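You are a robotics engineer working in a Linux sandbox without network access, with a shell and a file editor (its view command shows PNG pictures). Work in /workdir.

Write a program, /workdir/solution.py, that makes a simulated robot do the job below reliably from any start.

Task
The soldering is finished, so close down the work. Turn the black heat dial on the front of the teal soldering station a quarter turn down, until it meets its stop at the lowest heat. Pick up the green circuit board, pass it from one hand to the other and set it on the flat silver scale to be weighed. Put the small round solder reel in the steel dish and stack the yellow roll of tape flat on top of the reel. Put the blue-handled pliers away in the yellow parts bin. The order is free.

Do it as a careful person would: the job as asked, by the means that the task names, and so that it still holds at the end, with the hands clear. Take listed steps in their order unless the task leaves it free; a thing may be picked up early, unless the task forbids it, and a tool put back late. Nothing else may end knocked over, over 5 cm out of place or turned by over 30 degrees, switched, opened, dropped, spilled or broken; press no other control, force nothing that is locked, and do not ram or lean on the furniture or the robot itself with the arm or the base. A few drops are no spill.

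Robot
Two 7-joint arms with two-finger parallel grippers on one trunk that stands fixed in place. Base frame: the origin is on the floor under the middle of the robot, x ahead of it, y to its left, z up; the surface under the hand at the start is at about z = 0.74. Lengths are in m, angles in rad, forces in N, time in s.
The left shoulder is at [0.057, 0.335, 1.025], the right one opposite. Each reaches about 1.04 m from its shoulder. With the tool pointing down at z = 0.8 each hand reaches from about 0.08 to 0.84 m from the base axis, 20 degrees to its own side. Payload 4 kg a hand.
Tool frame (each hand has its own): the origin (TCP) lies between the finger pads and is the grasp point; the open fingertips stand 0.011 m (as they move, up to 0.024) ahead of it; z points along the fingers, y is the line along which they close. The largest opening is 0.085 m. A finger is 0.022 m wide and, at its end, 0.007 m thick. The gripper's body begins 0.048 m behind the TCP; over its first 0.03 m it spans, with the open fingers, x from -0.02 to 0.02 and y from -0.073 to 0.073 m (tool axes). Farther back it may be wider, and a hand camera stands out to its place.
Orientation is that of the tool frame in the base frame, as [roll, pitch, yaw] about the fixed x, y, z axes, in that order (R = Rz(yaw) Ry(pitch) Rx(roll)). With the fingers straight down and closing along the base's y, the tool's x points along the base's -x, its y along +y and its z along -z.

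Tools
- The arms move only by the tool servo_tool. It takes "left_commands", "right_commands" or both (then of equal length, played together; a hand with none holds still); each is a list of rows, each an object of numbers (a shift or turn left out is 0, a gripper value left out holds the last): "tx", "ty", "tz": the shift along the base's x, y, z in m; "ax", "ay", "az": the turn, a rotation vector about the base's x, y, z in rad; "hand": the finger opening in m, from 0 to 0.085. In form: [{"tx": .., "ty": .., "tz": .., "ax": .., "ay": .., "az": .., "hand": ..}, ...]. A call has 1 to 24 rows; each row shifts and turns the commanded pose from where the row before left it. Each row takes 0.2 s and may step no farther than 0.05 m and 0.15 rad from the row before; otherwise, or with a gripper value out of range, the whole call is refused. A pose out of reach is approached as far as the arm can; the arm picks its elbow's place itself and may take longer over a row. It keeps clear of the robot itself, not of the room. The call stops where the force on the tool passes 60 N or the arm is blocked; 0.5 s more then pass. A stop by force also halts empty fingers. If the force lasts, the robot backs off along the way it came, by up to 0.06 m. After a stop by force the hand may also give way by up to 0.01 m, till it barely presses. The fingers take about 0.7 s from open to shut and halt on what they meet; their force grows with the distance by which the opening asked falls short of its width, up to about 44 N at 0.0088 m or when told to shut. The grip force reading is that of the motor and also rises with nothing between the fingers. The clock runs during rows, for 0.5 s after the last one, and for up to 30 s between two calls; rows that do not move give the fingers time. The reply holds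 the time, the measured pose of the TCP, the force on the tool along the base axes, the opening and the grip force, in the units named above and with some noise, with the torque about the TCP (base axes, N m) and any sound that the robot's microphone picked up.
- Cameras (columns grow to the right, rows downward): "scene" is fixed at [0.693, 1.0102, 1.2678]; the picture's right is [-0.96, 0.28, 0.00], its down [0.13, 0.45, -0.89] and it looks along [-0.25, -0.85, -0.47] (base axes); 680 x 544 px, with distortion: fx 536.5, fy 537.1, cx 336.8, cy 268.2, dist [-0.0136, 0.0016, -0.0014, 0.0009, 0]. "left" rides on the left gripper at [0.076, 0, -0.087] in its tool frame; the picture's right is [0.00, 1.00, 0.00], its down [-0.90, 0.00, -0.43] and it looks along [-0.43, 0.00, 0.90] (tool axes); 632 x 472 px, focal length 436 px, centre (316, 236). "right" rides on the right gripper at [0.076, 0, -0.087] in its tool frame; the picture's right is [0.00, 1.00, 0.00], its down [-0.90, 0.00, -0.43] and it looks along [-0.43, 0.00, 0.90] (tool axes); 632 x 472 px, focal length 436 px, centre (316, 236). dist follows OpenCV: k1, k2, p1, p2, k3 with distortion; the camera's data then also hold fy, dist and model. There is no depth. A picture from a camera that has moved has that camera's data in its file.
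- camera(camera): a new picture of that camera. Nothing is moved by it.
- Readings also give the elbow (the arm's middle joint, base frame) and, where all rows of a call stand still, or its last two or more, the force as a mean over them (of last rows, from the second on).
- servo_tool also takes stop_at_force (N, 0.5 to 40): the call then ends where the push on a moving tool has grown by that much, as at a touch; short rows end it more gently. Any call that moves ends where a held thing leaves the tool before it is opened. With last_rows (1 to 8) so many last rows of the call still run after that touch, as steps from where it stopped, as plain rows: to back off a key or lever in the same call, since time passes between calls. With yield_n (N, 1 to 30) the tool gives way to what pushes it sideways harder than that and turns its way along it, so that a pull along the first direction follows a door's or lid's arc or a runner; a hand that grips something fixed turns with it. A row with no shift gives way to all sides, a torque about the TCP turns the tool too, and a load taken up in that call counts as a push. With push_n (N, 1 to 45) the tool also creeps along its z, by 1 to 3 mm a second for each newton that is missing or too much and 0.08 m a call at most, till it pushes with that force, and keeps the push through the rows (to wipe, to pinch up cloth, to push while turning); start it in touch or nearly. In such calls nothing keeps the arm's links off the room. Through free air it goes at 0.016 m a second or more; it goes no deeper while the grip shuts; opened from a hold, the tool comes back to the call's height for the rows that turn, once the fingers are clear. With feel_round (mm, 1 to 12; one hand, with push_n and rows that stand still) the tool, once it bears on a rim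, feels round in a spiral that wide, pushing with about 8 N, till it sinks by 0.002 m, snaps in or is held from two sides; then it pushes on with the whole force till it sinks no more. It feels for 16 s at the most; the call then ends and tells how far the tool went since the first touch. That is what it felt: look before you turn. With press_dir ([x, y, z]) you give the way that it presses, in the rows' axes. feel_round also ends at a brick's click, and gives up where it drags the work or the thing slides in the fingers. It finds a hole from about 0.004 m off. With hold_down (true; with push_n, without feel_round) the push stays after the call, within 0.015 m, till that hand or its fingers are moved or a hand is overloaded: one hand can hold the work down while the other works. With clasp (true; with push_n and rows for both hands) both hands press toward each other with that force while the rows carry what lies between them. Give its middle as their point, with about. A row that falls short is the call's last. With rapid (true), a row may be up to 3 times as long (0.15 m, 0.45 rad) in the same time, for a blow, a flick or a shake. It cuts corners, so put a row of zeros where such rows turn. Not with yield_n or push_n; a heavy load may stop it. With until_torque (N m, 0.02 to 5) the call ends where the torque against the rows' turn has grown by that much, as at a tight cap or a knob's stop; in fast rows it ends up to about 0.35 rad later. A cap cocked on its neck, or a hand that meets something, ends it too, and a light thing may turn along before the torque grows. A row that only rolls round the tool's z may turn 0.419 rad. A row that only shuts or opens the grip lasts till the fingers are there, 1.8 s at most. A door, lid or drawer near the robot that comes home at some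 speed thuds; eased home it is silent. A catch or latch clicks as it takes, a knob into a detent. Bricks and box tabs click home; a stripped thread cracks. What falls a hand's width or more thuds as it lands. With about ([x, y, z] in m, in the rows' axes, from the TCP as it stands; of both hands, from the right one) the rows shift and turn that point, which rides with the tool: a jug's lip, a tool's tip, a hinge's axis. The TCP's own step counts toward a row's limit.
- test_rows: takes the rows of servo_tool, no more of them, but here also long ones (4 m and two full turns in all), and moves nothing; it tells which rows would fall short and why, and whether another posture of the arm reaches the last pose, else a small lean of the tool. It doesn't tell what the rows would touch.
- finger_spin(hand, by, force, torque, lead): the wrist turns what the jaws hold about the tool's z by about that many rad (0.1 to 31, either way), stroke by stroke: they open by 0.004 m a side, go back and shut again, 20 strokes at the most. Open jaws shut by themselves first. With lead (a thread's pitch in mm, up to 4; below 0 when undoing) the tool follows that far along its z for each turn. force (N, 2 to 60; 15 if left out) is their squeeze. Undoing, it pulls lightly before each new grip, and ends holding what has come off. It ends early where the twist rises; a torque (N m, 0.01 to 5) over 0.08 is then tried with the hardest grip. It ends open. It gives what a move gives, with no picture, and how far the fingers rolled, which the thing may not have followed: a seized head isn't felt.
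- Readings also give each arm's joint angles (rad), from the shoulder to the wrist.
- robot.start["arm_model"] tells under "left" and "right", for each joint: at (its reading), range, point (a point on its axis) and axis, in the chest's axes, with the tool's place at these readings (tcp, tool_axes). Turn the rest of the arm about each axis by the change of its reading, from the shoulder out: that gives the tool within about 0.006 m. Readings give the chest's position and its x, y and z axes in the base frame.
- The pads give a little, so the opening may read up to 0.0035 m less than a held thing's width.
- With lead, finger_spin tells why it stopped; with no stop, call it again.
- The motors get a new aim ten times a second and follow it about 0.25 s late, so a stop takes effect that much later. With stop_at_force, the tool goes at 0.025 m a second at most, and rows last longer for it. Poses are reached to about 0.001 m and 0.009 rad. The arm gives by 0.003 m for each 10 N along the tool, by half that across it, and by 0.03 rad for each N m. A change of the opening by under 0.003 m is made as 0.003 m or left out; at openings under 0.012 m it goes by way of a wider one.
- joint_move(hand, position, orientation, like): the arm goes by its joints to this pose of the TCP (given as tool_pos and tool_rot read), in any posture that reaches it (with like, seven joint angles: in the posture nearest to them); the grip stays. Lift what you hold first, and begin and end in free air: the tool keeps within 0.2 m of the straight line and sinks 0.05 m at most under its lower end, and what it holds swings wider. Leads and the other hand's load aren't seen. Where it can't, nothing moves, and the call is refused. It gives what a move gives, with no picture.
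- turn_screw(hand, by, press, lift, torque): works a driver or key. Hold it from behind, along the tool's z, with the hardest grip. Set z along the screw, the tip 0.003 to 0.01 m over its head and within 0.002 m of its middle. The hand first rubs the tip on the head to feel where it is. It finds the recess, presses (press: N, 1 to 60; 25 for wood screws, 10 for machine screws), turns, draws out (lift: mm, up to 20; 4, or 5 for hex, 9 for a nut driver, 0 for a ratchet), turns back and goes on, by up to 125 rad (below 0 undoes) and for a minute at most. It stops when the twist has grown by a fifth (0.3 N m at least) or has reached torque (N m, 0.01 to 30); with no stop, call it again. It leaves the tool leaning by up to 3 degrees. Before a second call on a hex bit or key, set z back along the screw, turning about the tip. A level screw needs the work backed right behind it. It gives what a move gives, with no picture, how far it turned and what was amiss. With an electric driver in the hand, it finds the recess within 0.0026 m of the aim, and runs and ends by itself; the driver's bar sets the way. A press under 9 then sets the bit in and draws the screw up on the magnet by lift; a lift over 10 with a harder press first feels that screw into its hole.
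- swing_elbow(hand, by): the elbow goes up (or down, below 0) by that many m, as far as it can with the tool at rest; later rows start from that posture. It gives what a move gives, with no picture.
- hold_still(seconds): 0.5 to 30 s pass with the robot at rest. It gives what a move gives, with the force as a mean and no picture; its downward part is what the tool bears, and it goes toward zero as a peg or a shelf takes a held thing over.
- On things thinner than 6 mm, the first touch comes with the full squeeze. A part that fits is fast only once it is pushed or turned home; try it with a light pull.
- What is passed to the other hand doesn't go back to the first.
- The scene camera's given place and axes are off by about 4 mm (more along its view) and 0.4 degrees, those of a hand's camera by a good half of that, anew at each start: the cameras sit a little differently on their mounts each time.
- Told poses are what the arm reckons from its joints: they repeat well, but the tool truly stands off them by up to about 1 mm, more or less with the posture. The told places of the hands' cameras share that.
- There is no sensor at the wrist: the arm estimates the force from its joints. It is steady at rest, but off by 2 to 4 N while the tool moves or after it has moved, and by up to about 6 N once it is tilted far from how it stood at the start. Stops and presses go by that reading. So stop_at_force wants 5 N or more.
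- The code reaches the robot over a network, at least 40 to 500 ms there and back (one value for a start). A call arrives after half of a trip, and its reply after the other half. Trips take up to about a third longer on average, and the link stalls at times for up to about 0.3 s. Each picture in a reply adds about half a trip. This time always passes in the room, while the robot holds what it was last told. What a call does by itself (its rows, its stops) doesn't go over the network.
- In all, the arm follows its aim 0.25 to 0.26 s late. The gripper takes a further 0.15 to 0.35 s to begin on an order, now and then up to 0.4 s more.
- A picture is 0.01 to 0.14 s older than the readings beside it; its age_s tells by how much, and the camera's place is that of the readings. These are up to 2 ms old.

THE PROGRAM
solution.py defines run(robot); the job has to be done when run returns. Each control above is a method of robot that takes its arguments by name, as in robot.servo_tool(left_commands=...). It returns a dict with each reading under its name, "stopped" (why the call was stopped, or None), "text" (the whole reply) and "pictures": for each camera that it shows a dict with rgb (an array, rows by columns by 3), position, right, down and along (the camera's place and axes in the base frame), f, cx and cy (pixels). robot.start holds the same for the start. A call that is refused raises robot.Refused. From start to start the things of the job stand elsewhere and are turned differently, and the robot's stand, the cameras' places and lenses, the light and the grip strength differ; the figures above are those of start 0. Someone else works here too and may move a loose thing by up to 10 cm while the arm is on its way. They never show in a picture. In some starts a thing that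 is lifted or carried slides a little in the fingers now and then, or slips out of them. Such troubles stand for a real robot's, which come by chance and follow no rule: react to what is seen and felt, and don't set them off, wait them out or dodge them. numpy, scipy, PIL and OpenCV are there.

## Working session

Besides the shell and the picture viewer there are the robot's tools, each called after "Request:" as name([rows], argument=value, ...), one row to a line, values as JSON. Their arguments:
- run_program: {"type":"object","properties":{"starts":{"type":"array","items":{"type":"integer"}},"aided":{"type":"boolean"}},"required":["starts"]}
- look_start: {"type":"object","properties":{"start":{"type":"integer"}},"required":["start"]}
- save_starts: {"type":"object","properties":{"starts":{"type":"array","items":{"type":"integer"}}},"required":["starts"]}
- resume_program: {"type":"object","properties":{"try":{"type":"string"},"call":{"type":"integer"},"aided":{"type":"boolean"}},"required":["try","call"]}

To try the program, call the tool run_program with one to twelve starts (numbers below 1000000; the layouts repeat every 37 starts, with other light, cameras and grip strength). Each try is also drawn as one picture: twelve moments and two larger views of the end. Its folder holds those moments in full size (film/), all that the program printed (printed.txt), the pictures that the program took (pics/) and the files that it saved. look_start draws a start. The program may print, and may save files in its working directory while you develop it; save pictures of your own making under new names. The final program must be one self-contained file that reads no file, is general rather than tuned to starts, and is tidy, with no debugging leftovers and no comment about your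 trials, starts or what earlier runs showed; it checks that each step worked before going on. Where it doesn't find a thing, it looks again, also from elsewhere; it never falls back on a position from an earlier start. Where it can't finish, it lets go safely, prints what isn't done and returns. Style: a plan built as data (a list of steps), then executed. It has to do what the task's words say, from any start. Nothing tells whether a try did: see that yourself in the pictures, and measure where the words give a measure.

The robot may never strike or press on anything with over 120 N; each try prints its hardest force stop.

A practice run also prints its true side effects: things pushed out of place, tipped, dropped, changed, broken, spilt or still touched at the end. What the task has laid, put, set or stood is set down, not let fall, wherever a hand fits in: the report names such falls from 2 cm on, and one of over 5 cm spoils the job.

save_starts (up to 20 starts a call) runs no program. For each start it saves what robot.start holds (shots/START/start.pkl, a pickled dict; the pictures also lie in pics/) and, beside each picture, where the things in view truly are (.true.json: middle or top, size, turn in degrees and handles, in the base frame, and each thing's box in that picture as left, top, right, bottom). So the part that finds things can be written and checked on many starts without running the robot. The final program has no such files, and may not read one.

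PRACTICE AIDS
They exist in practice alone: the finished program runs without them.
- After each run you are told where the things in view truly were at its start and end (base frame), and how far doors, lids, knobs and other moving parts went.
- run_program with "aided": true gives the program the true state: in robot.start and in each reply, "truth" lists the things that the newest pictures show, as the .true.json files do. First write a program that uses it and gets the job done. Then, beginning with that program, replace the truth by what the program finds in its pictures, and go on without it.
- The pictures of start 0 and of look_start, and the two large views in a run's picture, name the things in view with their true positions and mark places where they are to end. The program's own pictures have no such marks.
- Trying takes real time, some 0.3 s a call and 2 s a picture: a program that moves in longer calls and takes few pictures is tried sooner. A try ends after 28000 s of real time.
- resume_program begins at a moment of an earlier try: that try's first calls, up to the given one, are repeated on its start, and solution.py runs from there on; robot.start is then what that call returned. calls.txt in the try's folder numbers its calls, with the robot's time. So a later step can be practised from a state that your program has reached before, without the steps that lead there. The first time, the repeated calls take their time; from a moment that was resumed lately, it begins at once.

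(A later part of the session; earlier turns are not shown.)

```bash
cd /workdir/dev; ls; wc -l p*.py; cat build.sh; cat p1_head.py p2_shapes.py
```

```text
a.png
b.png
build.sh
common.py
d1.py
d2.py
d3.py
d4.py
ed.py
ev.pkl
ev.py
ev2.py
final.py
h.png
p1_head.py
p2_shapes.py
p3_vision.py
p4_arm.py
p5_bench.py
p6_tasks.py
p9_dev.py
rp.py
scene0.png
scene1.png
scene2.png
scene3.png
t1.py
t2.py
t3.py
vt.py
xlib.py
  108 p1_head.py
  126 p2_shapes.py
  239 p3_vision.py
  285 p4_arm.py
  225 p5_bench.py
  498 p6_tasks.py
   68 p9_dev.py
 1549 total
cd /workdir/dev; cat p1_head.py p2_shapes.py p3_vision.py p4_arm.py p5_bench.py p6_tasks.py > final.py
if [ "$1" = final ]; then cp final.py ../solution.py; else cat final.py p9_dev.py > ../solution.py; fi; python3 -m py_compile ../solution.py
"""Close down a soldering bench with two arms.

The things are found in the hand cameras by fitting their shapes to colour and edges. Every step
of PLAN is carried out, checked by a fresh look, and tried again if the check fails.
"""
from dataclasses import dataclass, replace
from functools import partial
from itertools import product
from typing import Callable, NamedTuple

import cv2
import numpy as np
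from scipy.spatial.transform import Rotation

BENCH = 0.74
X, Y, UP = np.eye(3)
MIRROR = np.array([1, -1, 1])
FULLY_OPEN = 0.085
deg = np.radians


class Trouble(Exception):
    """Something did not go as planned; the step may be tried again."""


# ------------------------------------------------------------------------------------- geometry

def turn(vector):
    return Rotation.from_rotvec(vector).as_matrix()


def heading(angle):
    return np.array([np.cos(angle), np.sin(angle), 0.0])


def bearing(vector):
    return float(np.arctan2(vector[1], vector[0]))


def wrap(angle, period=2 * np.pi):
    return (angle + period / 2) % period - period / 2


def apart(a, b):
    """Horizontal distance."""
    return np.hypot(a[..., 0] - b[..., 0], a[..., 1] - b[..., 1])


def ramp(value, zero, one):
    return np.clip((value - zero) / (one - zero), 0.0, 1.0)


def steps(limit, step):
    """Evenly spaced values from -limit to limit, zero among them."""
    count = int(round(limit / step))
    return np.arange(-count, count + 1) * step


class Frame(NamedTuple):
    """A rigid pose, or a batch of them along the first axis."""
    pos: np.ndarray
    rot: np.ndarray

    def place(self, points):
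        return points @ np.swapaxes(self.rot, -1, -2) + self.pos[..., None, :]

    def local(self, points):
        return (points - self.pos) @ self.rot

    def carry(self, other):
        return Frame(self.pos + self.rot @ other.pos, self.rot @ other.rot)

    def relative(self, other):
        return Frame(self.local(other.pos), self.rot.T @ other.rot)

    def nudged(self, twists, pivot):
        """Shifted by twists[..., :3] and turned by twists[..., 3:] about the pivot."""
        spin = turn(twists[..., 3:])
        return Frame(pivot + spin @ (self.pos - pivot) + twists[..., :3], spin @ self.rot)

    def pick(self, index):
        return Frame(self.pos[index], self.rot[index])

    @property
    def yaw(self):
        return bearing(self.rot[:, 0])

    @property
    def slant(self):
        return float(np.arccos(np.clip(self.rot[2, 2], -1, 1)))


def upright(pos, yaw=0.0):
    return Frame(np.array(pos, float), turn(yaw * UP))


def shifts(*axes):
    return np.array([np.r_[axis, 0, 0, 0] for axis in axes]).reshape(-1, 6)


def turns(*axes):
    return np.array([np.r_[0, 0, 0, axis] for axis in axes]).reshape(-1, 6)


def box(xs, ys, zs):
    return np.array(list(product(xs, ys, zs)), float)


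# ------------------------------------------------------------------------ shapes of the things
# A thing's frame lies in the middle of its underside, with x along its length.

def circle(radius, height, count=48):
    angle = np.linspace(0, 2 * np.pi, count + 1)
    return np.c_[radius * np.cos(angle), radius * np.sin(angle), np.full(count + 1, height)]


def loop(corners, spacing):
    """A closed line through the corners, with points about this far apart."""
    corners = np.array(corners, float)
    pieces = [np.linspace(a, b, max(1, round(np.linalg.norm(b - a) / spacing)), endpoint=False)
              for a, b in zip(corners, np.roll(corners, -1, 0))]
    return np.vstack(pieces + [corners[:1]])


def rectangle(length, width, height, spacing, bevel=0.0):
    x, y = length / 2, width / 2
    half = [(x, bevel - y), (x, y - bevel), (x - bevel, y), (bevel - x, y)] if bevel else [
        (x, -y), (x, y)]
    return loop([(s * a, s * b, height) for s in (1, -1) for a, b in half], spacing)


@dataclass(frozen=True, eq=False)
class Thing:
    """What a thing looks like. Its lines run with its colour on their left."""
    name: str
    tint: str
    lines: tuple
    height: float
    margin: float               # how far beside its lines the colour is tested
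    period: float = 0.0         # the turn after which it looks the same; 0 if it is round
    solid: bool = False         # its sides have its colour too
    patches: tuple = ()         # (tint, points) that it also shows
    width: float = 0.0          # between the fingers that hold it
    forms: tuple = ()           # other shapes that it can take

    def __post_init__(self):
        ends = np.concatenate([np.stack([line[:-1], line[1:]], 1) for line in self.lines])
        edge = ends.mean(1)
        along = ends[:, 1] - ends[:, 0]
        outward = np.cross(along, UP)
        outward /= np.linalg.norm(outward, axis=1, keepdims=True)
        body = np.vstack([edge] + [points for _, points in self.patches])
        body = np.vstack([body, body * [1, 1, 0]])
        vars(self).update(ends=ends, edge=edge, outward=outward, body=body,
                          radius=float(np.hypot(*body[:, :2].T).max()))


def pliers(spread, forms=()):
    """The pliers with their two halves turned apart about the rivet by this angle."""
    profile = [(-0.086, 0.0160, 0.0250), (-0.076, 0.0143, 0.0269), (-0.052, 0.0147, 0.0274),
               (-0.028, 0.0134, 0.0266), (-0.010, 0.0110, 0.0248), (0.008, 0.0063, 0.0235),
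               (0.016, 0.0085, 0.0210)]
    corners = [(x, inner, 0.008) for x, inner, _ in profile]
    corners += [(x, outer, 0.008) for x, _, outer in profile[::-1]]
    half = upright(np.zeros(3)).nudged(-spread / 2 * turns(UP)[0], 0.047 * X)
    handle = half.place(loop(corners, 0.009))
    jaw = half.place(box(np.linspace(0.04, 0.084, 5), (-0.005,), (0.012,)))
    return Thing("pliers", "blue", (handle, handle[::-1] * MIRROR), 0.016, 0.005, 2 * np.pi,
                 patches=(("grey", np.vstack([jaw, jaw * MIRROR])),),
                 width=0.051 + 0.06 * spread, forms=forms)


BIN_LENGTH, BIN_WIDTH, BIN_HEIGHT, BIN_FLOOR = 0.23, 0.15, 0.11, 0.003
BIN_RIM = [(-0.1145, -0.0745, 0.11), (0.055, -0.0745, 0.11), (0.1145, -0.0745, 0.05),
           (0.1145, 0.0745, 0.05), (0.055, 0.0745, 0.11), (-0.1145, 0.0745, 0.11)]
DISH_FLOOR = 0.014
PCB_LEVEL = 0.0095

REEL = Thing("solder reel", "grey", (circle(0.026, 0.022),), 0.022, 0.004, width=0.052,
             patches=(("grey", circle(0.012, 0.022, 8)),))
TAPE = Thing("roll of tape", "yellow", (circle(0.031, 0.019, 40), circle(0.0203, 0.019, 24)[::-1]),
             0.019, 0.004, solid=True, width=0.062,
             patches=(("plain", circle(0.0175, 0.019, 12)),))
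BOARD = Thing("circuit board", "green", (rectangle(0.07, 0.05, PCB_LEVEL, 0.004),), 0.023, 0.004,
              np.pi, width=0.05)
PLIERS = pliers(0.0, tuple(pliers(spread) for spread in deg(np.arange(2, 37, 2))))
DISH = Thing("steel dish", "steel", (circle(0.075, 0.042, 72),), 0.042, 0.007,
             patches=(("grey", np.vstack([circle(r, DISH_FLOOR, 12) for r in (0.04, 0.055)])),))
BIN = Thing("parts bin", "yellow", (loop(BIN_RIM, 0.01),), BIN_HEIGHT, 0.008, 2 * np.pi, True,
            patches=(("yellow", rectangle(0.22, 0.14, 0.03, 0.03)),))
SCALE = Thing("scale", "grey", (rectangle(0.218, 0.168, 0.018, 0.01, 0.014),), 0.018, 0.008, np.pi,
              patches=(("grey", rectangle(0.13, 0.1, 0.018, 0.03)),))
STATION = Thing("soldering station", "teal", (rectangle(0.12, 0.108, 0.09, 0.008),), 0.092, 0.007,
                np.pi, True, patches=(("teal", rectangle(0.06, 0.09, 0.092, 0.02)),))
THINGS = (REEL, TAPE, BOARD, PLIERS, DISH, BIN, SCALE, STATION)


# ----------------------------------------------------------------- shape of a hand (tool frame)

def tip_reach(opening):
    """How far the fingertips stand ahead of the TCP; they swing forward as they close."""
    return np.sqrt(0.0575 ** 2 - (opening / 2 - 0.0057) ** 2) - 0.033


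def finger_parts(opening):
    """Corners of the convex parts of both fingers."""
    gap, tip = opening / 2, tip_reach(opening)
    knuckle = 0.063 + 0.12 * opening
    links = [(gap - 0.001, tip - 0.038), (gap + 0.033, tip - 0.046), (knuckle, -0.074),
             (knuckle, -0.084), (0.01, -0.084)]
    parts = [box((-0.011, 0.011), (gap, gap + 0.0075), (tip, tip - 0.04)),
             box((-0.011, 0.011), (gap, gap + 0.0145), (tip - 0.007, tip - 0.04)),
             np.array([(x, y, z) for x in (-0.019, 0.019) for y, z in links])]
    return parts + [part * MIRROR for part in parts]


HAND_BODY = np.vstack([
    box((0.064, 0.082, 0.1), (-0.017, 0.017), (-0.083, -0.116)),        # camera
    box((-0.054,), (-0.02, 0.02), (-0.084, -0.121)),                    # box opposite it
    box((0.082,), (-0.048, 0, 0.048), (-0.135, -0.172)),                # wrist module
    *[circle(0.042, z, 8) for z in (-0.1, -0.15, -0.2, -0.25, -0.31)]])


def pad_edges():
    """Edges of the open finger pads that stand out against the bench."""
    gap, tip = FULLY_OPEN / 2, tip_reach(FULLY_OPEN)
    lines = [np.linspace(a, b, 9) for a, b in (
        ((0.0092, gap + 0.006, tip - 0.0008), (0.0092, gap + 0.001, tip - 0.0008)),
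        ((0.006, gap, tip), (-0.006, gap, tip)),
        ((-0.0108, gap, tip - 0.007), (-0.0108, gap, tip - 0.028)))]
    lines += [line[::-1] * MIRROR for line in lines]
    return np.concatenate([np.stack([line[:-1], line[1:]], 1) for line in lines])
```

```bash
cd /workdir/dev; cat p3_vision.py
```

```text
# --------------------------------------------------------------------------------------- vision

TINTS = {
    "grey": lambda r, b, v: ramp(np.hypot(r + 0.145, b - 0.3), 0.2, 0.11) * ramp(v, -1.5, -1.0),
    "steel": lambda r, b, v: np.maximum(
        TINTS["grey"](r, b, v),
        ramp(np.hypot(r + 0.06, b - 0.12), 0.3, 0.2) * ramp(abs(v + 1.15), 0.75, 0.5)),
    "yellow": lambda r, b, v: ramp(b, -0.17, -0.33) * ramp(r, -0.25, -0.15),
    "plain": lambda r, b, v: ramp(b, -0.33, -0.17),
    "green": lambda r, b, v: ramp(r + 0.6 * b, -0.02, -0.11) * ramp(r, -0.13, -0.2)
    * ramp(b, 0.33, 0.25),
    "blue": lambda r, b, v: ramp(b, 0.45, 0.6) * ramp(r, -0.21, -0.28),
    "teal": lambda r, b, v: ramp(r, -0.28, -0.4) * ramp(b, 0.15, 0.27) * ramp(b, 0.58, 0.46),
    "finger": lambda r, b, v: ramp(v, -0.1, -0.4),
    "clutter": lambda r, b, v: np.maximum(ramp(np.hypot(r, b), 0.14, 0.22), ramp(v, -0.6, -0.9)),
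}


SHAPE_SLACK = 0.0006    # how far an edge may lie from where the shape puts it


class Sighting(NamedTuple):
    frame: Frame
    colour: float       # how well the colours match, up to 1
    edges: float        # the share of the visible outline that lies on an edge
    seen: float         # the share of the outline that is visible
    form: Thing

    @property
    def fit(self):
        return self.edges + 0.45 * self.colour if self.colour > 0.25 else 0.0

    @property
    def merit(self):
        return self.fit + 0.2 * self.seen

    @property
    def plausible(self):
        """Good enough where the thing is expected."""
        return self.fit > 0.98

    @property
    def sure(self):
        """Good enough anywhere."""
        return self.fit > 1.08 + 0.8 * max(0.7 - self.seen, 0)

    @property
    def beyond_doubt(self):
        return self.fit > 1.27


class View:
    """A hand camera's picture: log red/green, blue/green and brightness, relative to the bench."""

    def __init__(self, picture, tool, wood=None):
        self.tool = tool
        self.camera = Frame(np.array(picture["position"], float),
                            np.array([picture[k] for k in ("right", "down", "along")], float).T)
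        self.focal = np.array([picture["f"], picture.get("fy", picture["f"])])
        self.centre = np.array([picture["cx"], picture["cy"]], float)
        light = np.log(cv2.GaussianBlur(picture["rgb"].astype(np.float32), (0, 0), 0.9) + 4)
        colour = light - light[..., 1:2] * np.float32([1, 0, 1])
        colour = colour[..., [0, 2, 1]]
        self.wood = self.bench_colour(colour[::3, ::3].reshape(-1, 3), wood)
        self.colour = (colour - self.wood).astype(np.float32)
        self.clear = np.zeros(colour.shape[:2], np.float32)
        self.clear[2:-2, 2:-2] = 1
        self.tints = {}

    @staticmethod
    def bench_colour(pixels, known):
        red, blue, value = pixels.T
        if known is None:
            return np.median(pixels[(red > -0.03) & (abs(blue + 0.38) < 0.27) & (value > 4.3)], 0)
        wooden = (np.hypot(red - known[0], blue - known[1]) < 0.08) & (value > known[2] - 0.8)
        return np.median(pixels[wooden], 0) if wooden.mean() > 0.1 else known

    def pixels(self, points):
        local = self.camera.local(points)
        return local[..., :2] / np.maximum(local[..., 2:], 0.005) * self.focal + self.centre

    def on_plane(self, pixel, point, normal):
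        """Where the ray through a pixel meets a plane."""
        ray = self.camera.rot @ np.r_[(pixel - self.centre) / self.focal, 1.0]
        return self.camera.pos + ray * ((point - self.camera.pos) @ normal) / (ray @ normal)

    @staticmethod
    def read(layer, pixels):
        flat = pixels.reshape(-1, 2).astype(np.float32)
        grid = np.pad(flat, ((0, -len(flat) % 1024), (0, 0))).reshape(-1, 1024, 2)
        values = cv2.remap(layer, grid, None, cv2.INTER_LINEAR)
        return values.reshape(-1, *layer.shape[2:])[:len(flat)].reshape(
            pixels.shape[:-1] + layer.shape[2:])

    def tint(self, name):
        if name not in self.tints:
            share = TINTS[name](*cv2.split(self.colour)).astype(np.float32)
            if name == "green":     # copper rings pierce it
                share = cv2.morphologyEx(share, cv2.MORPH_CLOSE, np.ones((9, 9)))
            self.tints[name] = share
        return self.tints[name]

    def silhouette(self, points, grow):
        mask = np.zeros(self.clear.shape, np.uint8)
        hull = cv2.convexHull(np.clip(self.pixels(points), -5000, 5000).astype(np.int32))
        cv2.fillConvexPoly(mask, hull, 1)
        cv2.polylines(mask, [hull], True, 1, 2 * grow + 1)
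        return mask > 0

    def hide(self, points, grow=5):
        self.clear[self.silhouette(points, grow)] = 0

    def mean_tint(self, name, points):
        pixels = self.pixels(points)
        clear = self.read(self.clear, pixels)
        return ((self.read(self.tint(name), pixels) * clear).sum(-1) + 0.005) / (clear.sum(-1) + 0.01)

    def colour_match(self, thing, frames, stride=1):
        """How well a thing's colour stops at its outline, and how much of that is in view."""
        edge, beside = thing.edge[::stride], thing.margin * thing.outward[::stride]
        inner, outer = (self.pixels(frames.place(edge + s * beside)) for s in (-1, 1))
        clear = self.read(self.clear, inner) * self.read(self.clear, outer)
        inside, outside = (self.read(self.tint(thing.tint), p) for p in (inner, outer))
        if thing.solid:
            foot = self.pixels(frames.place((edge + beside) * [1, 1, 0]))
            hidden = 1 - self.read(self.clear, foot)
            outside = np.minimum(outside, self.read(self.tint(thing.tint), foot) + hidden)
        if thing.tint in ("grey", "steel"):     # these may lie on their like
            contrast = self.read(self.colour, inner) - self.read(self.colour, outer)
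            outside *= ramp(np.linalg.norm(contrast * [3, 3, 1], axis=-1), 0.25, 0.05)
        match = (inside * (1 - outside) * clear).sum(-1) / (clear.sum(-1) + 1)
        for name, points in thing.patches:
            match *= 0.3 + 0.7 * self.mean_tint(name, frames.place(points))
        return match, clear.mean(-1)

    def edge_offsets(self, ends, tint, reach):
        """For each piece of an outline: its middle, normal, and the nearby edge's offset and weight."""
        ends = self.pixels(ends)
        middle, along = ends.mean(1), ends[:, 1] - ends[:, 0]
        normal = np.c_[-along[:, 1], along[:, 0]] / (np.hypot(*along.T)[:, None] + 1e-9)
        offsets = steps(reach + 3, 0.5)
        line = middle[:, None] + offsets[:, None] * normal[:, None]
        colour, share = self.read(self.colour, line), self.read(self.tint(tint), line)
        contrast = np.linalg.norm((colour[:, 8:-4] - colour[:, 4:-8]) * [2, 2, 1], axis=-1)
        strength = contrast / (contrast + 0.15) * (0.25 + 0.75 * share[:, :-12]) * (
            1 - 0.6 * share[:, 12:])
        offsets = offsets[6:-6]
        best = (strength * (1 - 0.3 * (offsets / reach) ** 2)).argmax(1)
        near = abs(offsets - offsets[best, None]) <= 1.5
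        sharp = near * contrast ** 3 + 1e-12
        rows = np.arange(len(ends))
        clear = self.read(self.clear, line[:, 3:-3]).min(1) > 0.99
        weight = ramp(contrast[rows, best], 0.04, 0.12) * ramp(strength[rows, best], 0.02, 0.2)
        return middle, normal, (sharp * offsets).sum(1) / sharp.sum(1), weight * clear, clear

    def snap(self, ends, tint, frame, freedom, reach, pivot=None):
        """Move a frame, by twists of about the sizes in freedom, till its outline lies on edges."""
        pivot = frame.place(ends.mean((0, 1))[None])[0] if pivot is None else pivot
        distance = np.linalg.norm(frame.place(ends.mean(1)) - self.camera.pos, axis=1)
        slack = max(1.0, self.focal[0] * SHAPE_SLACK / np.median(distance))
        amount = np.zeros(len(freedom))
        for width in np.maximum([reach, reach, reach / 2, 0, 0], 1.5 + 1.5 * slack):
            moved = frame.nudged(amount @ freedom, pivot)
            middle, normal, offset, weight, clear = self.edge_offsets(moved.place(ends), tint, width)
            probes = frame.nudged((amount + 0.01 * np.eye(len(freedom))) @ freedom, pivot)
            slope = 100 * ((self.pixels(probes.place(ends.mean(1))) - middle) * normal).sum(-1).T
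            step = np.zeros(len(freedom))
            for scale in (width, width / 2, width / 4, width / 4):
                trust = weight / (1 + ((offset - slope @ step) / scale) ** 2) ** 2 / 4
                step = np.linalg.solve(slope.T * trust @ slope + np.eye(len(freedom)),
                                       slope.T * trust @ offset - amount)
            amount += step
        fitting = weight * ramp(abs(offset - slope @ step), 2 * slack, slack)
        return frame.nudged(amount @ freedom, pivot), fitting.sum() / (clear.sum() + 1)

    def best_fit(self, thing, frames, freedom, least_seen):
        """The best of many candidate frames, snapped to the edges; None if none is in view."""
        sightings = []
        for form in (thing, *thing.forms):
            if len(frames.pos) and not any(sighting.beyond_doubt for sighting in sightings):
                sightings += self.fits(form, frames, freedom, least_seen)
        return max(sightings, key=lambda sighting: sighting.merit, default=None)

    def fits(self, thing, frames, freedom, least_seen):
        scores = []
        for start in range(0, len(frames.pos), 4000):
            match, seen = self.colour_match(thing, frames.pick(slice(start, start + 4000)), 2)
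            scores.append(match * (seen >= least_seen) * (0.7 + 0.3 * seen))
        scores = np.concatenate(scores)
        sightings = []
        while len(sightings) < 4 and scores.max() > 0.1:
            rough = frames.pick(scores.argmax())
            turned = abs(frames.rot - rough.rot).max((1, 2)) > 0.3
            scores[(np.linalg.norm(frames.pos - rough.pos, axis=1) < 2 * thing.margin) & ~turned] = 0
            reach = self.focal[0] * thing.margin / np.linalg.norm(rough.pos - self.camera.pos)
            frame, edges = self.snap(thing.ends, thing.tint, rough, freedom, np.clip(reach, 4, 14))
            match, seen = self.colour_match(thing, frame)
            sightings.append(Sighting(frame, float(match), float(edges), float(seen), thing))
        return sightings

    def find(self, thing, near, radius, ground, least_seen):
        """Look for an upright thing within the radius of a place; ground gives the level of spots."""
        span = steps(radius, thing.margin * (1.25 if thing.period else 0.9))
        spots = box(near[0] + span, near[1] + span, (BENCH,))
        spots = spots[apart(spots, near) <= radius]
        spots[:, 2] = ground(spots)
        probes = circle(0.6 * thing.radius, thing.edge[:, 2].mean(), 9)
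        if thing is PLIERS:
            probes = circle(0.045, 0.008, 36)
        share = self.read(self.tint(thing.tint) * self.clear, self.pixels(spots[:, None] + probes))
        spots = spots[share.mean(1) > {PLIERS: 0.04, TAPE: 0.1}.get(thing, 0.3)]
        count = max(1, int(thing.period * thing.radius / (1.6 * thing.margin)))
        rots = turn(np.outer(np.arange(count) * thing.period / count, UP))
        frames = Frame(np.repeat(spots, count, 0), np.tile(rots, (len(spots), 1, 1)))
        return self.best_fit(thing, frames, sliding(thing), least_seen)


def sliding(thing):
    """The ways in which a thing can move on a flat top."""
    return np.vstack([0.01 * shifts(X, Y), 0.001 * shifts(UP)] + [0.2 * turns(UP)] * bool(thing.period))


def mount_error(views):
    """Where a hand's camera truly sits, relative to its given place, from how its pads appear."""
    ends, errors = pad_edges(), []
    span = steps(0.007, 0.001)
    for view in views:
        tool = view.tool
        middle, normal, *_ = view.edge_offsets(tool.place(ends), "finger", 3)
        tried = tool.nudged(box(span, span, span) @ shifts(*view.camera.rot.T), tool.pos)
        pixels = view.pixels(tried.place(ends.mean(1)))
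        inner, outer = (view.read(view.colour, pixels + s * normal)[..., 2] for s in (-2.5, 2.5))
        rough = tried.pick(np.clip(outer - inner, 0, 0.6).sum(1).argmax())
        pads, support = view.snap(ends, "finger", rough, 0.01 * shifts(*view.camera.rot.T), 4)
        if support > 0.6:
            errors.append((tool.pos - pads.pos) @ view.camera.rot)
    return np.median(errors, 0) if errors else np.zeros(3)
```

```bash
cd /workdir/dev; cat p4_arm.py p5_bench.py
```

```text
# ----------------------------------------------------------------------------------------- arms

WRIST_LENGTH = 0.3095           # from the wrist's middle to the TCP
STRETCH = (0.254, 0.726)        # usable distances from shoulder to wrist
UPPER_ARM = 0.42
WRIST_BIAS = 0.35               # the wrist's roll that comes from the elbow standing outward
PARKING = np.array([0.42, 0.6, 1.1])
EASY_JOINTS = [-0.9, 0.4, -0.4, 1.4, 0.15, 1.4, 0.0]
TRAVEL_HEIGHT = 0.94
FINGER_ROOM = 0.0145            # how far beyond a thing's width the fingers open
SQUEEZE = 0.012                 # how far under a thing's width the fingers are told to close


@dataclass(frozen=True, eq=False)
class Pose:
    """A pose of the TCP. With no tilt or roll the fingers point down.

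    yaw is the bearing of the camera's side and counts whole turns of the wrist;
    tilt swings the fingers toward that side, roll swings them along their closing line.
    """
    pos: np.ndarray
    yaw: float
    tilt: float = 0.0
    roll: float = 0.0

    @property
    def frame(self):
        angles = [self.yaw, -self.tilt, np.pi + self.roll]
        return Frame(self.pos, Rotation.from_euler("ZYX", angles).as_matrix())

    def shifted(self, shift):
        return replace(self, pos=self.pos + shift)

    def at_height(self, height):
        return self.shifted((height - self.pos[2]) * UP)

    def toward(self, other, share):
        return Pose(*(a + (b - a) * share for a, b in zip(vars(self).values(), vars(other).values())))

    def turn_to(self, other):
        return abs(other.yaw - self.yaw) + np.hypot(other.tilt - self.tilt, other.roll - self.roll)


def lean(up):
    """Tilt and roll of a tool in whose axes this vector points up."""
    return float(np.arcsin(np.clip(up[0], -1, 1))), float(np.arctan2(-up[1], -up[2]))


def tool_with(point, at, yaw, tilt=0.0, roll=0.0):
    """The pose in which a point of the tool frame lies at a place."""
    pose = Pose(np.array(at, float), yaw, tilt, roll)
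    return pose.shifted(-pose.frame.rot @ point)


class Link:
    """The robot and its newest readings."""

    def __init__(self, robot):
        self.robot, self.readings = robot, robot.start

    def call(self, tool, **arguments):
        try:
            reply = getattr(self.robot, tool)(**arguments)
        except self.robot.Refused as refusal:
            raise Trouble(f"{tool} was refused: {refusal}") from refusal
        if "left_tool_pos" in reply:
            self.readings = reply
        return reply


class Arm:
    def __init__(self, link, name, side):
        self.link, self.name, self.side = link, name, side
        start = link.robot.start
        self.shoulder = np.add(start["chest position"], start["arm_model"][name]["point"][1])
        self.yaw = self.yaw_by_joints()
        self.mount = np.zeros(3)    # correction of the camera's place, in its own axes
        self.wood = None            # the bench's colour in its camera
        self.load = None            # the thing that it holds ...
        self.hold = None            # ... and that thing's frame in the tool frame

    def reading(self, key):
        return self.link.readings[f"{self.name}_{key}"]

    def yaw_by_joints(self):
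        roll = self.reading("joint angles")[6] + WRIST_BIAS
        return bearing(self.tool.pos - self.shoulder) - self.side * roll

    @property
    def twisted(self):
        """Whether shoulder or wrist have swung over, so that joints may run into their ends."""
        joints = self.reading("joint angles")
        return max(abs(joints[2]), abs(joints[4])) > 1.5 or joints[5] < 0

    @property
    def tool(self):
        rot = Rotation.from_euler("xyz", self.reading("tool_rot")).as_matrix()
        return Frame(np.array(self.reading("tool_pos"), float), rot)

    @property
    def pose(self):
        tool = self.tool
        return Pose(tool.pos, self.yaw + wrap(tool.yaw - self.yaw), *lean(tool.rot[2]))

    @property
    def opening(self):
        return self.reading("grip_width")

    @property
    def carried(self):
        return self.tool.carry(self.hold)

    def to_wrist(self, pose):
        return pose.pos - WRIST_LENGTH * pose.frame.rot[:, 2] - self.shoulder

    def spin(self, pose):
        """How far the wrist is turned from the middle of its range."""
        return pose.yaw - bearing(pose.pos - self.shoulder) + self.side * WRIST_BIAS

    def strain(self, pose):
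        """0 for an easy pose, more near the arm's limits, infinite beyond them."""
        wrist, spin = self.to_wrist(pose), abs(self.spin(pose))
        stretch = np.linalg.norm(wrist)
        if not (STRETCH[0] <= stretch <= STRETCH[1] and spin < 3.0):
            return np.inf
        elbow_over_shoulder = ramp(np.linalg.norm(wrist - UPPER_ARM * UP), 0.37, 0.3)
        return float(ramp(stretch, 0.69, STRETCH[1]) + ramp(stretch, 0.28, STRETCH[0])
                     + 3 * ramp(spin, 2.1, 3.0) + 0.6 * elbow_over_shoulder)

    def effort(self, pose):
        return self.strain(pose) + 0.1 * self.pose.turn_to(pose)

    def unwound(self, pose):
        """The same pose without whole turns of the wrist."""
        return replace(pose, yaw=pose.yaw - self.spin(pose) + wrap(self.spin(pose)))

    def within_reach(self, pose):
        """The pose, drawn toward or away from the shoulder as far as the arm needs."""
        wrist = self.to_wrist(pose)
        out = np.hypot(*wrist[:2])
        limits = np.sqrt(np.maximum(np.square(STRETCH) - wrist[2] ** 2, 0))
        return pose.shifted((np.clip(out, *limits) - out) * heading(bearing(wrist)))

    def line(self, start, goal, shift, angle, ease=False):
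        """Poses from start to goal, no farther apart than this shift and angle."""
        length = max(np.linalg.norm(goal.pos - start.pos) / shift, start.turn_to(goal) / angle)
        count = max(1, int(np.ceil(length * (1.5 if ease else 1))))
        shares = np.arange(1, count) / count
        shares = shares ** 2 * (3 - 2 * shares) if ease else shares
        return [self.within_reach(start.toward(goal, share)) for share in shares] + [goal]

    def path(self, goals, shift, angle, ease=False):
        poses = [self.pose]
        for goal in goals:
            poses += self.line(poses[-1], goal, shift, angle, ease)
        return poses

    @staticmethod
    def rows(poses):
        frames = [pose.frame for pose in poses]
        moves = [np.r_[b.pos - a.pos, Rotation.from_matrix(b.rot @ a.rot.T).as_rotvec()]
                 for a, b in zip(frames, frames[1:])]
        return [dict(zip(("tx", "ty", "tz", "ax", "ay", "az"), move.tolist())) for move in moves]

    def can_follow(self, goals):
        for coarse in (1, 1.5, 2, 3, 4, 8):
            rows = self.rows(self.path(goals, 0.1 * coarse, 0.4 * min(coarse, 4)))
            if len(rows) <= 24:
                break
        try:
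            reply = self.link.call("test_rows", **{f"{self.name}_commands": rows[:24]})
        except Trouble:
            return False
        return f"{self.name} hand would fall short" not in reply

    def send(self, rows, **options):
        reply = self.link.call("servo_tool", **{f"{self.name}_commands": rows}, **options)
        return reply["stopped"]

    def check_load(self, stopped=None):
        lost = "left the tool" in (stopped or "")
        if self.load and (lost or self.opening < self.load.width - 0.7 * SQUEEZE):
            thing, where, self.load = self.load, self.carried.pos, None
            raise Dropped(thing, where)

    def play(self, poses, opening=None, **options):
        """Run through poses; the reason of an early stop, or None."""
        fine = poses[:1]
        for pose in poses[1:]:
            parts = int(np.linalg.norm(pose.pos - fine[-1].pos) / 0.049) + 1
            fine += [fine[-1].toward(pose, (k + 1) / parts) for k in range(parts)]
        rows = self.rows(fine)
        if opening is not None:
            rows[0]["hand"] = float(opening)
        for first in range(0, len(rows), 24):
            stopped = self.send(rows[first:first + 24], **options)
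            last = fine[first:first + 25]
            self.yaw = (last[0].yaw + last[-1].yaw) / 2
            self.yaw = self.pose.yaw
            self.check_load(stopped)
            if stopped:
                return stopped
        return None

    def move(self, *goals, opening=None, pace=1.0):
        gentle = self.load is not None
        shift, angle = (0.035, 0.11) if gentle else (0.045, 0.14)
        stopped = self.play(self.path(goals, pace * shift, angle, gentle), opening)
        pose = self.pose
        if stopped or np.linalg.norm(pose.pos - goals[-1].pos) > 0.008 or pose.turn_to(goals[-1]) > 0.08:
            raise Trouble(f"the {self.name} arm did not get to its place ({stopped or 'out of reach'})")

    def creep(self, goal, near, force=7.0, step=0.004):
        """Go slowly toward the goal till something resists; how far it stays short of the goal.

        The force reading wavers, so a stop that is not near the goal has to come twice.
        """
        short = np.inf
        for _ in range(4):
            stopped = self.play(self.path([goal], step, 0.03), stop_at_force=force)
            before, short = short, float(np.linalg.norm(goal.pos - self.tool.pos))
            if not stopped or short < near or before - short < 0.003:
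                break
        return short

    def set_fingers(self, opening):
        self.send([{"hand": float(np.clip(opening, 0, FULLY_OPEN))}])

    def route(self, goal):
        """Up, across and down: the way of an empty hand."""
        here = self.pose
        if apart(here.pos, goal.pos) < 0.025 and here.turn_to(goal) < 0.3:
            return [goal]
        rise = [here.at_height(TRAVEL_HEIGHT)] * int(here.pos[2] < TRAVEL_HEIGHT - 0.005)
        over = [goal.at_height(TRAVEL_HEIGHT)] * int(goal.pos[2] < TRAVEL_HEIGHT - 0.005)
        return [self.within_reach(pose) for pose in rise + over] + [goal]

    def travel(self, goal, opening=None):
        route = self.route(goal)
        opening = None if self.load else opening
        if opening is not None and self.tool.pos[2] < TRAVEL_HEIGHT - 0.05 and len(route) > 1:
            self.move(route.pop(0))
        self.move(*route, opening=opening)

    def park(self):
        """Go up and out to the arm's own side, into a posture that leaves all joints room."""
        place = PARKING * [1, self.side, 1]
        level = Pose(place, bearing(place - self.shoulder) - self.side * WRIST_BIAS)
        if np.linalg.norm(self.tool.pos - place) > 0.02:
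            try:
                self.travel(replace(level, yaw=level.yaw + np.clip(self.spin(self.pose), -1.2, 1.2)),
                            FULLY_OPEN)
            except Trouble:
                if self.tool.pos[2] < TRAVEL_HEIGHT - 0.02:
                    raise
        if (self.twisted or np.linalg.norm(self.tool.pos - place) > 0.02) and not self.load:
            angles = Rotation.from_matrix(level.frame.rot).as_euler("xyz")
            self.link.call("joint_move", hand=self.name, position=place.tolist(),
                           orientation=angles.tolist(), like=EASY_JOINTS)
            self.yaw = self.yaw_by_joints()

    def raw_view(self, reply=None):
        reply = reply or self.link.call("camera", camera=self.name)
        view = View(reply["pictures"][self.name], self.tool, self.wood)
        if self.wood is None:
            self.wood = view.wood
        return view

    def adjust(self, view, opening):
        """Correct the view's camera place and mask the fingers in it."""
        view.camera = Frame(view.camera.pos + view.camera.rot @ self.mount, view.camera.rot)
        for part in finger_parts(opening):
            view.hide(view.tool.place(part), 3)
        return view

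    def look(self):
        return self.adjust(self.raw_view(), self.opening)


class Dropped(Trouble):
    def __init__(self, thing, where):
        super().__init__(f"the {thing.name} slipped out of the fingers")
        self.thing, self.where = thing, where


# ------------------------------------------------------------- what is known of the bench

BENCH_MIDDLE = np.array([0.55, 0.0, BENCH])
BENCH_RADIUS = 0.75

# Places from which a hand surveys the bench: x, y and yaw toward the arm's own side, z, tilt
LOOKOUTS = ((0.4, 0.14, -180, 1.17, 25), (0.42, 0.42, -130, 1.17, 25), (0.62, 0.22, 0, 1.12, 42))
MORE_LOOKOUTS = ((0.56, 0.0, 0, 1.1, 20), (0.4, 0.0, -120, 1.05, 20), (0.6, 0.42, 20, 1.1, 25))


def hand_points(opening):
    """Points all over a hand, in the tool frame."""
    share = np.linspace(0, 1, 5)[:, None, None, None]
    cloud = [(part[:, None] * share + part * (1 - share)).reshape(-1, 3)
             for part in finger_parts(opening)]
    return np.unique(np.round(np.vstack(cloud + [HAND_BODY]) / 0.002), axis=0) * 0.002


def outside(thing, frame, points):
    """How far points lie outside a thing's ground plan; negative within it."""
    local = frame.local(points)
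    if not thing.period:
        return np.hypot(local[..., 0], local[..., 1]) - thing.radius
    return (abs(local[..., :2]) - abs(thing.body[:, :2]).max(0)).max(-1)


class Bench:
    def __init__(self, robot):
        self.link = Link(robot)
        self.left, self.right = self.arms = Arm(self.link, "left", 1), Arm(self.link, "right", -1)
        self.places = {}        # thing -> its frame when it was last seen
        self.forms = {}         # thing -> the shape that it had then
        self.views = []
        self.misses = []        # tool poses at which a grip went wrong
        self.passed_to = None   # the arm that has been handed the board

    def other(self, arm):
        return self.right if arm is self.left else self.left

    def holder(self, thing):
        return next((arm for arm in self.arms if arm.load is thing), None)

    def opening_for(self, thing):
        return min(self.forms[thing].width + FINGER_ROOM, FULLY_OPEN)

    def take_turn(self, arm):
        """Make room for an arm, and undo its twist."""
        if not self.other(arm).load:
            self.other(arm).park()
        if arm.twisted and not arm.load:
            arm.park()

    def within(self, container, points, inset=0.0):
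        if container not in self.places or self.holder(container):
            return np.zeros(np.shape(points)[:-1], bool)
        return outside(container, self.places[container], points) < -inset

    def ground(self, thing, spots):
        """The level at which a thing would stand on these spots."""
        level = np.full(spots.shape[:-1], BENCH)
        if thing.width:
            for support, height in ((SCALE, SCALE.height), (DISH, DISH_FLOOR), (BIN, BIN_FLOOR)):
                level = np.where(self.within(support, spots), BENCH + height, level)
        if thing is TAPE and REEL in self.places:
            level = np.where(self.within(REEL, spots), self.places[REEL].pos[2] + REEL.height, level)
        return level

    def clearance(self, points, ignore=(), hollow=False):
        """The least distance from the points to the things whose places are known."""
        least = 1.0
        for thing, frame in self.places.items():
            if thing not in ignore and not self.holder(thing):
                side = outside(thing, frame, points)
                above = points[..., 2] - frame.pos[2] - thing.height
                if hollow and thing is BIN:
                    side = np.maximum(side, -side - 0.003)
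                elif hollow and thing is DISH:
                    side = np.maximum(side, 0.4 * above - side - 0.002)
                least = min(least, np.maximum(side, above).min())
        return least

    def clutter(self, points):
        """For each point, whether all views that show it show something other than the bench."""
        taken = np.ones(points.shape[:-1])
        for view in self.views:
            pixels = view.pixels(points)
            bare = view.read(view.clear, pixels) * (1 - view.read(view.tint("clutter"), pixels))
            taken = np.minimum(taken, 1 - bare)
        return taken

    # ---- looking

    def look(self, arm):
        view = arm.look()
        if arm.load:
            self.measure_hold(arm, view)
            view.hide(arm.carried.place(arm.load.body), 6)
        self.views = self.views[-9:] + [view]
        return view

    def measure_hold(self, arm, view):
        """See how the thing lies in the fingers; it can only slide and pivot between the pads."""
        thing, tool, believed = arm.load, arm.tool, arm.carried
        closing = tool.rot[:, 1]
        ways = np.vstack([shifts(np.cross(closing, UP), UP), turns(closing)])
        freedom = np.vstack([ways * np.c_[[0.005, 0.005, 0.1]], 0.001 * shifts(closing)])
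        if thing.period:
            freedom = np.vstack([freedom, 0.02 * turns(UP)])
        pads = tool.pos + 0.012 * tool.rot[:, 2]
        twists = box(steps(0.018, 0.003), steps(0.015, 0.003), steps(0.6, 0.1)) @ ways
        sighting = preferring(
            view.best_fit(thing, believed.nudged(np.zeros((1, 6)), pads), freedom, 0.2),
            lambda: view.best_fit(thing, believed.nudged(twists, pads), freedom, 0.2))
        if sighting:
            arm.hold = tool.relative(sighting.frame)
        return sighting

    def sight(self, view, thing, radius=0.14, least_seen=0.45):
        """Look for a thing in a view, at and around its last place."""
        known = self.places[thing]
        same = Frame(known.pos[None], known.rot[None])
        sighting = preferring(
            view.best_fit(thing, same, sliding(thing), 0.18),
            lambda: view.find(thing, known.pos, radius, partial(self.ground, thing), least_seen))
        if sighting:
            self.note(thing, sighting.frame, sighting.form)
        return sighting

    def note(self, thing, frame, form=None):
        """Remember that a thing stands here, on whatever lies under it."""
        self.forms[thing] = form or thing
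        known = self.places.get(thing, frame).yaw
        yaw = known + wrap(frame.yaw - known, thing.period) if thing.period else 0.0
        self.places[thing] = upright([*frame.pos[:2], self.ground(thing, frame.pos)], yaw)

    def survey(self, views, things):
        """Note the things that these views show well; the others are returned."""
        missing = []
        for thing in things:
            sightings = [view.find(thing, BENCH_MIDDLE, BENCH_RADIUS, partial(self.ground, thing), 0.65)
                         for view in views]
            sightings = [s for s in sightings if s and s.sure and s.seen > 0.6]
            if sightings:
                best = max(sightings, key=lambda sighting: sighting.merit)
                self.note(thing, best.frame, best.form)
            else:
                missing.append(thing)
        return missing

    def go_to_lookout(self, arm, lookout):
        x, y, yaw, z, tilt = lookout
        arm.travel(Pose(np.array([x, y * arm.side, z]), deg(yaw * arm.side), deg(tilt)), FULLY_OPEN)

    def first_survey(self):
        raw = {arm: [arm.raw_view(self.link.robot.start)] for arm in self.arms}
        for lookout, arm in product(LOOKOUTS, self.arms):
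            self.go_to_lookout(arm, lookout)
            raw[arm].append(arm.raw_view())
        for arm, views in raw.items():
            arm.mount = mount_error(views)
            self.views += [arm.adjust(view, FULLY_OPEN) for view in views]
        self.survey(self.views, THINGS)

    def search(self, thing):
        """Look all over the bench for a thing."""
        for lookouts, arm in product((LOOKOUTS, MORE_LOOKOUTS), self.arms):
            for lookout in () if arm.load else lookouts:
                self.take_turn(arm)
                self.go_to_lookout(arm, lookout)
                if not self.survey([self.look(arm)], [thing]):
                    return
        self.places.pop(thing, None)
        raise Trouble(f"the {thing.name} cannot be found")

    def view_from_above(self, point, distance, arms, swing=0.0):
        """Bring a camera to look down at a point; an arm that holds something keeps it level."""
        options = []
        for arm in arms:
            outward = bearing(point - arm.shoulder)
            tilts = [arm.pose.tilt] if arm.load else deg([25, 10, -5, 40, 55])
            for yaw, tilt in product([arm.pose.yaw, *(outward + steps(2.4, 0.8))], tilts):
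                aim = np.array([0.076, 0, -0.087]) + distance * np.array([-0.33, 0, 0.944])
                pose = arm.unwound(tool_with(aim, point, yaw + swing, tilt))
                cost = (arm.effort(pose) + abs(tilt - deg(20)) + 0.3 * apart(point, arm.shoulder)
                        + np.linalg.norm(pose.pos - arm.tool.pos))
                options.append((cost, arm, pose))
        arm, pose = self.choose(options, Arm.route, "a place to look from")
        arm.travel(pose, FULLY_OPEN)
        return self.look(arm)

    def choose(self, options, way, what):
        """The cheapest (cost, arm, pose, ...) whose way the arm can follow."""
        for cost, arm, *poses in sorted(options, key=lambda option: option[0])[:30]:
            if np.isfinite(cost):
                self.take_turn(arm)
                if arm.can_follow(way(arm, *poses)):
                    return arm, poses[0]
        raise Trouble(f"no arm can reach {what}")

    def locate(self, thing):
        """Find a thing anew: from above its last place, from another side, then anywhere."""
        arms = [arm for arm in self.arms if arm.load] or self.arms
        if thing in self.places:
            for distance, swing in ((0.24 + thing.radius, 0.0), (0.4, 1.0)):
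                view = self.view_from_above(self.places[thing].pos, distance, arms, swing)
                if self.sight(view, thing, 0.2):
                    return view
        self.search(thing)
        return self.views[-1]

    def place_of(self, thing):
        if thing not in self.places:
            self.search(thing)
        return self.places[thing]


def preferring(expected, search):
    """The sighting where the thing was expected, unless a search finds a clearly better one."""
    other = None if expected and expected.beyond_doubt else search()
    expected = expected if expected and expected.plausible else None
    if other and other.sure and (not expected or other.merit > expected.merit + 0.08):
        return other
    return expected
```

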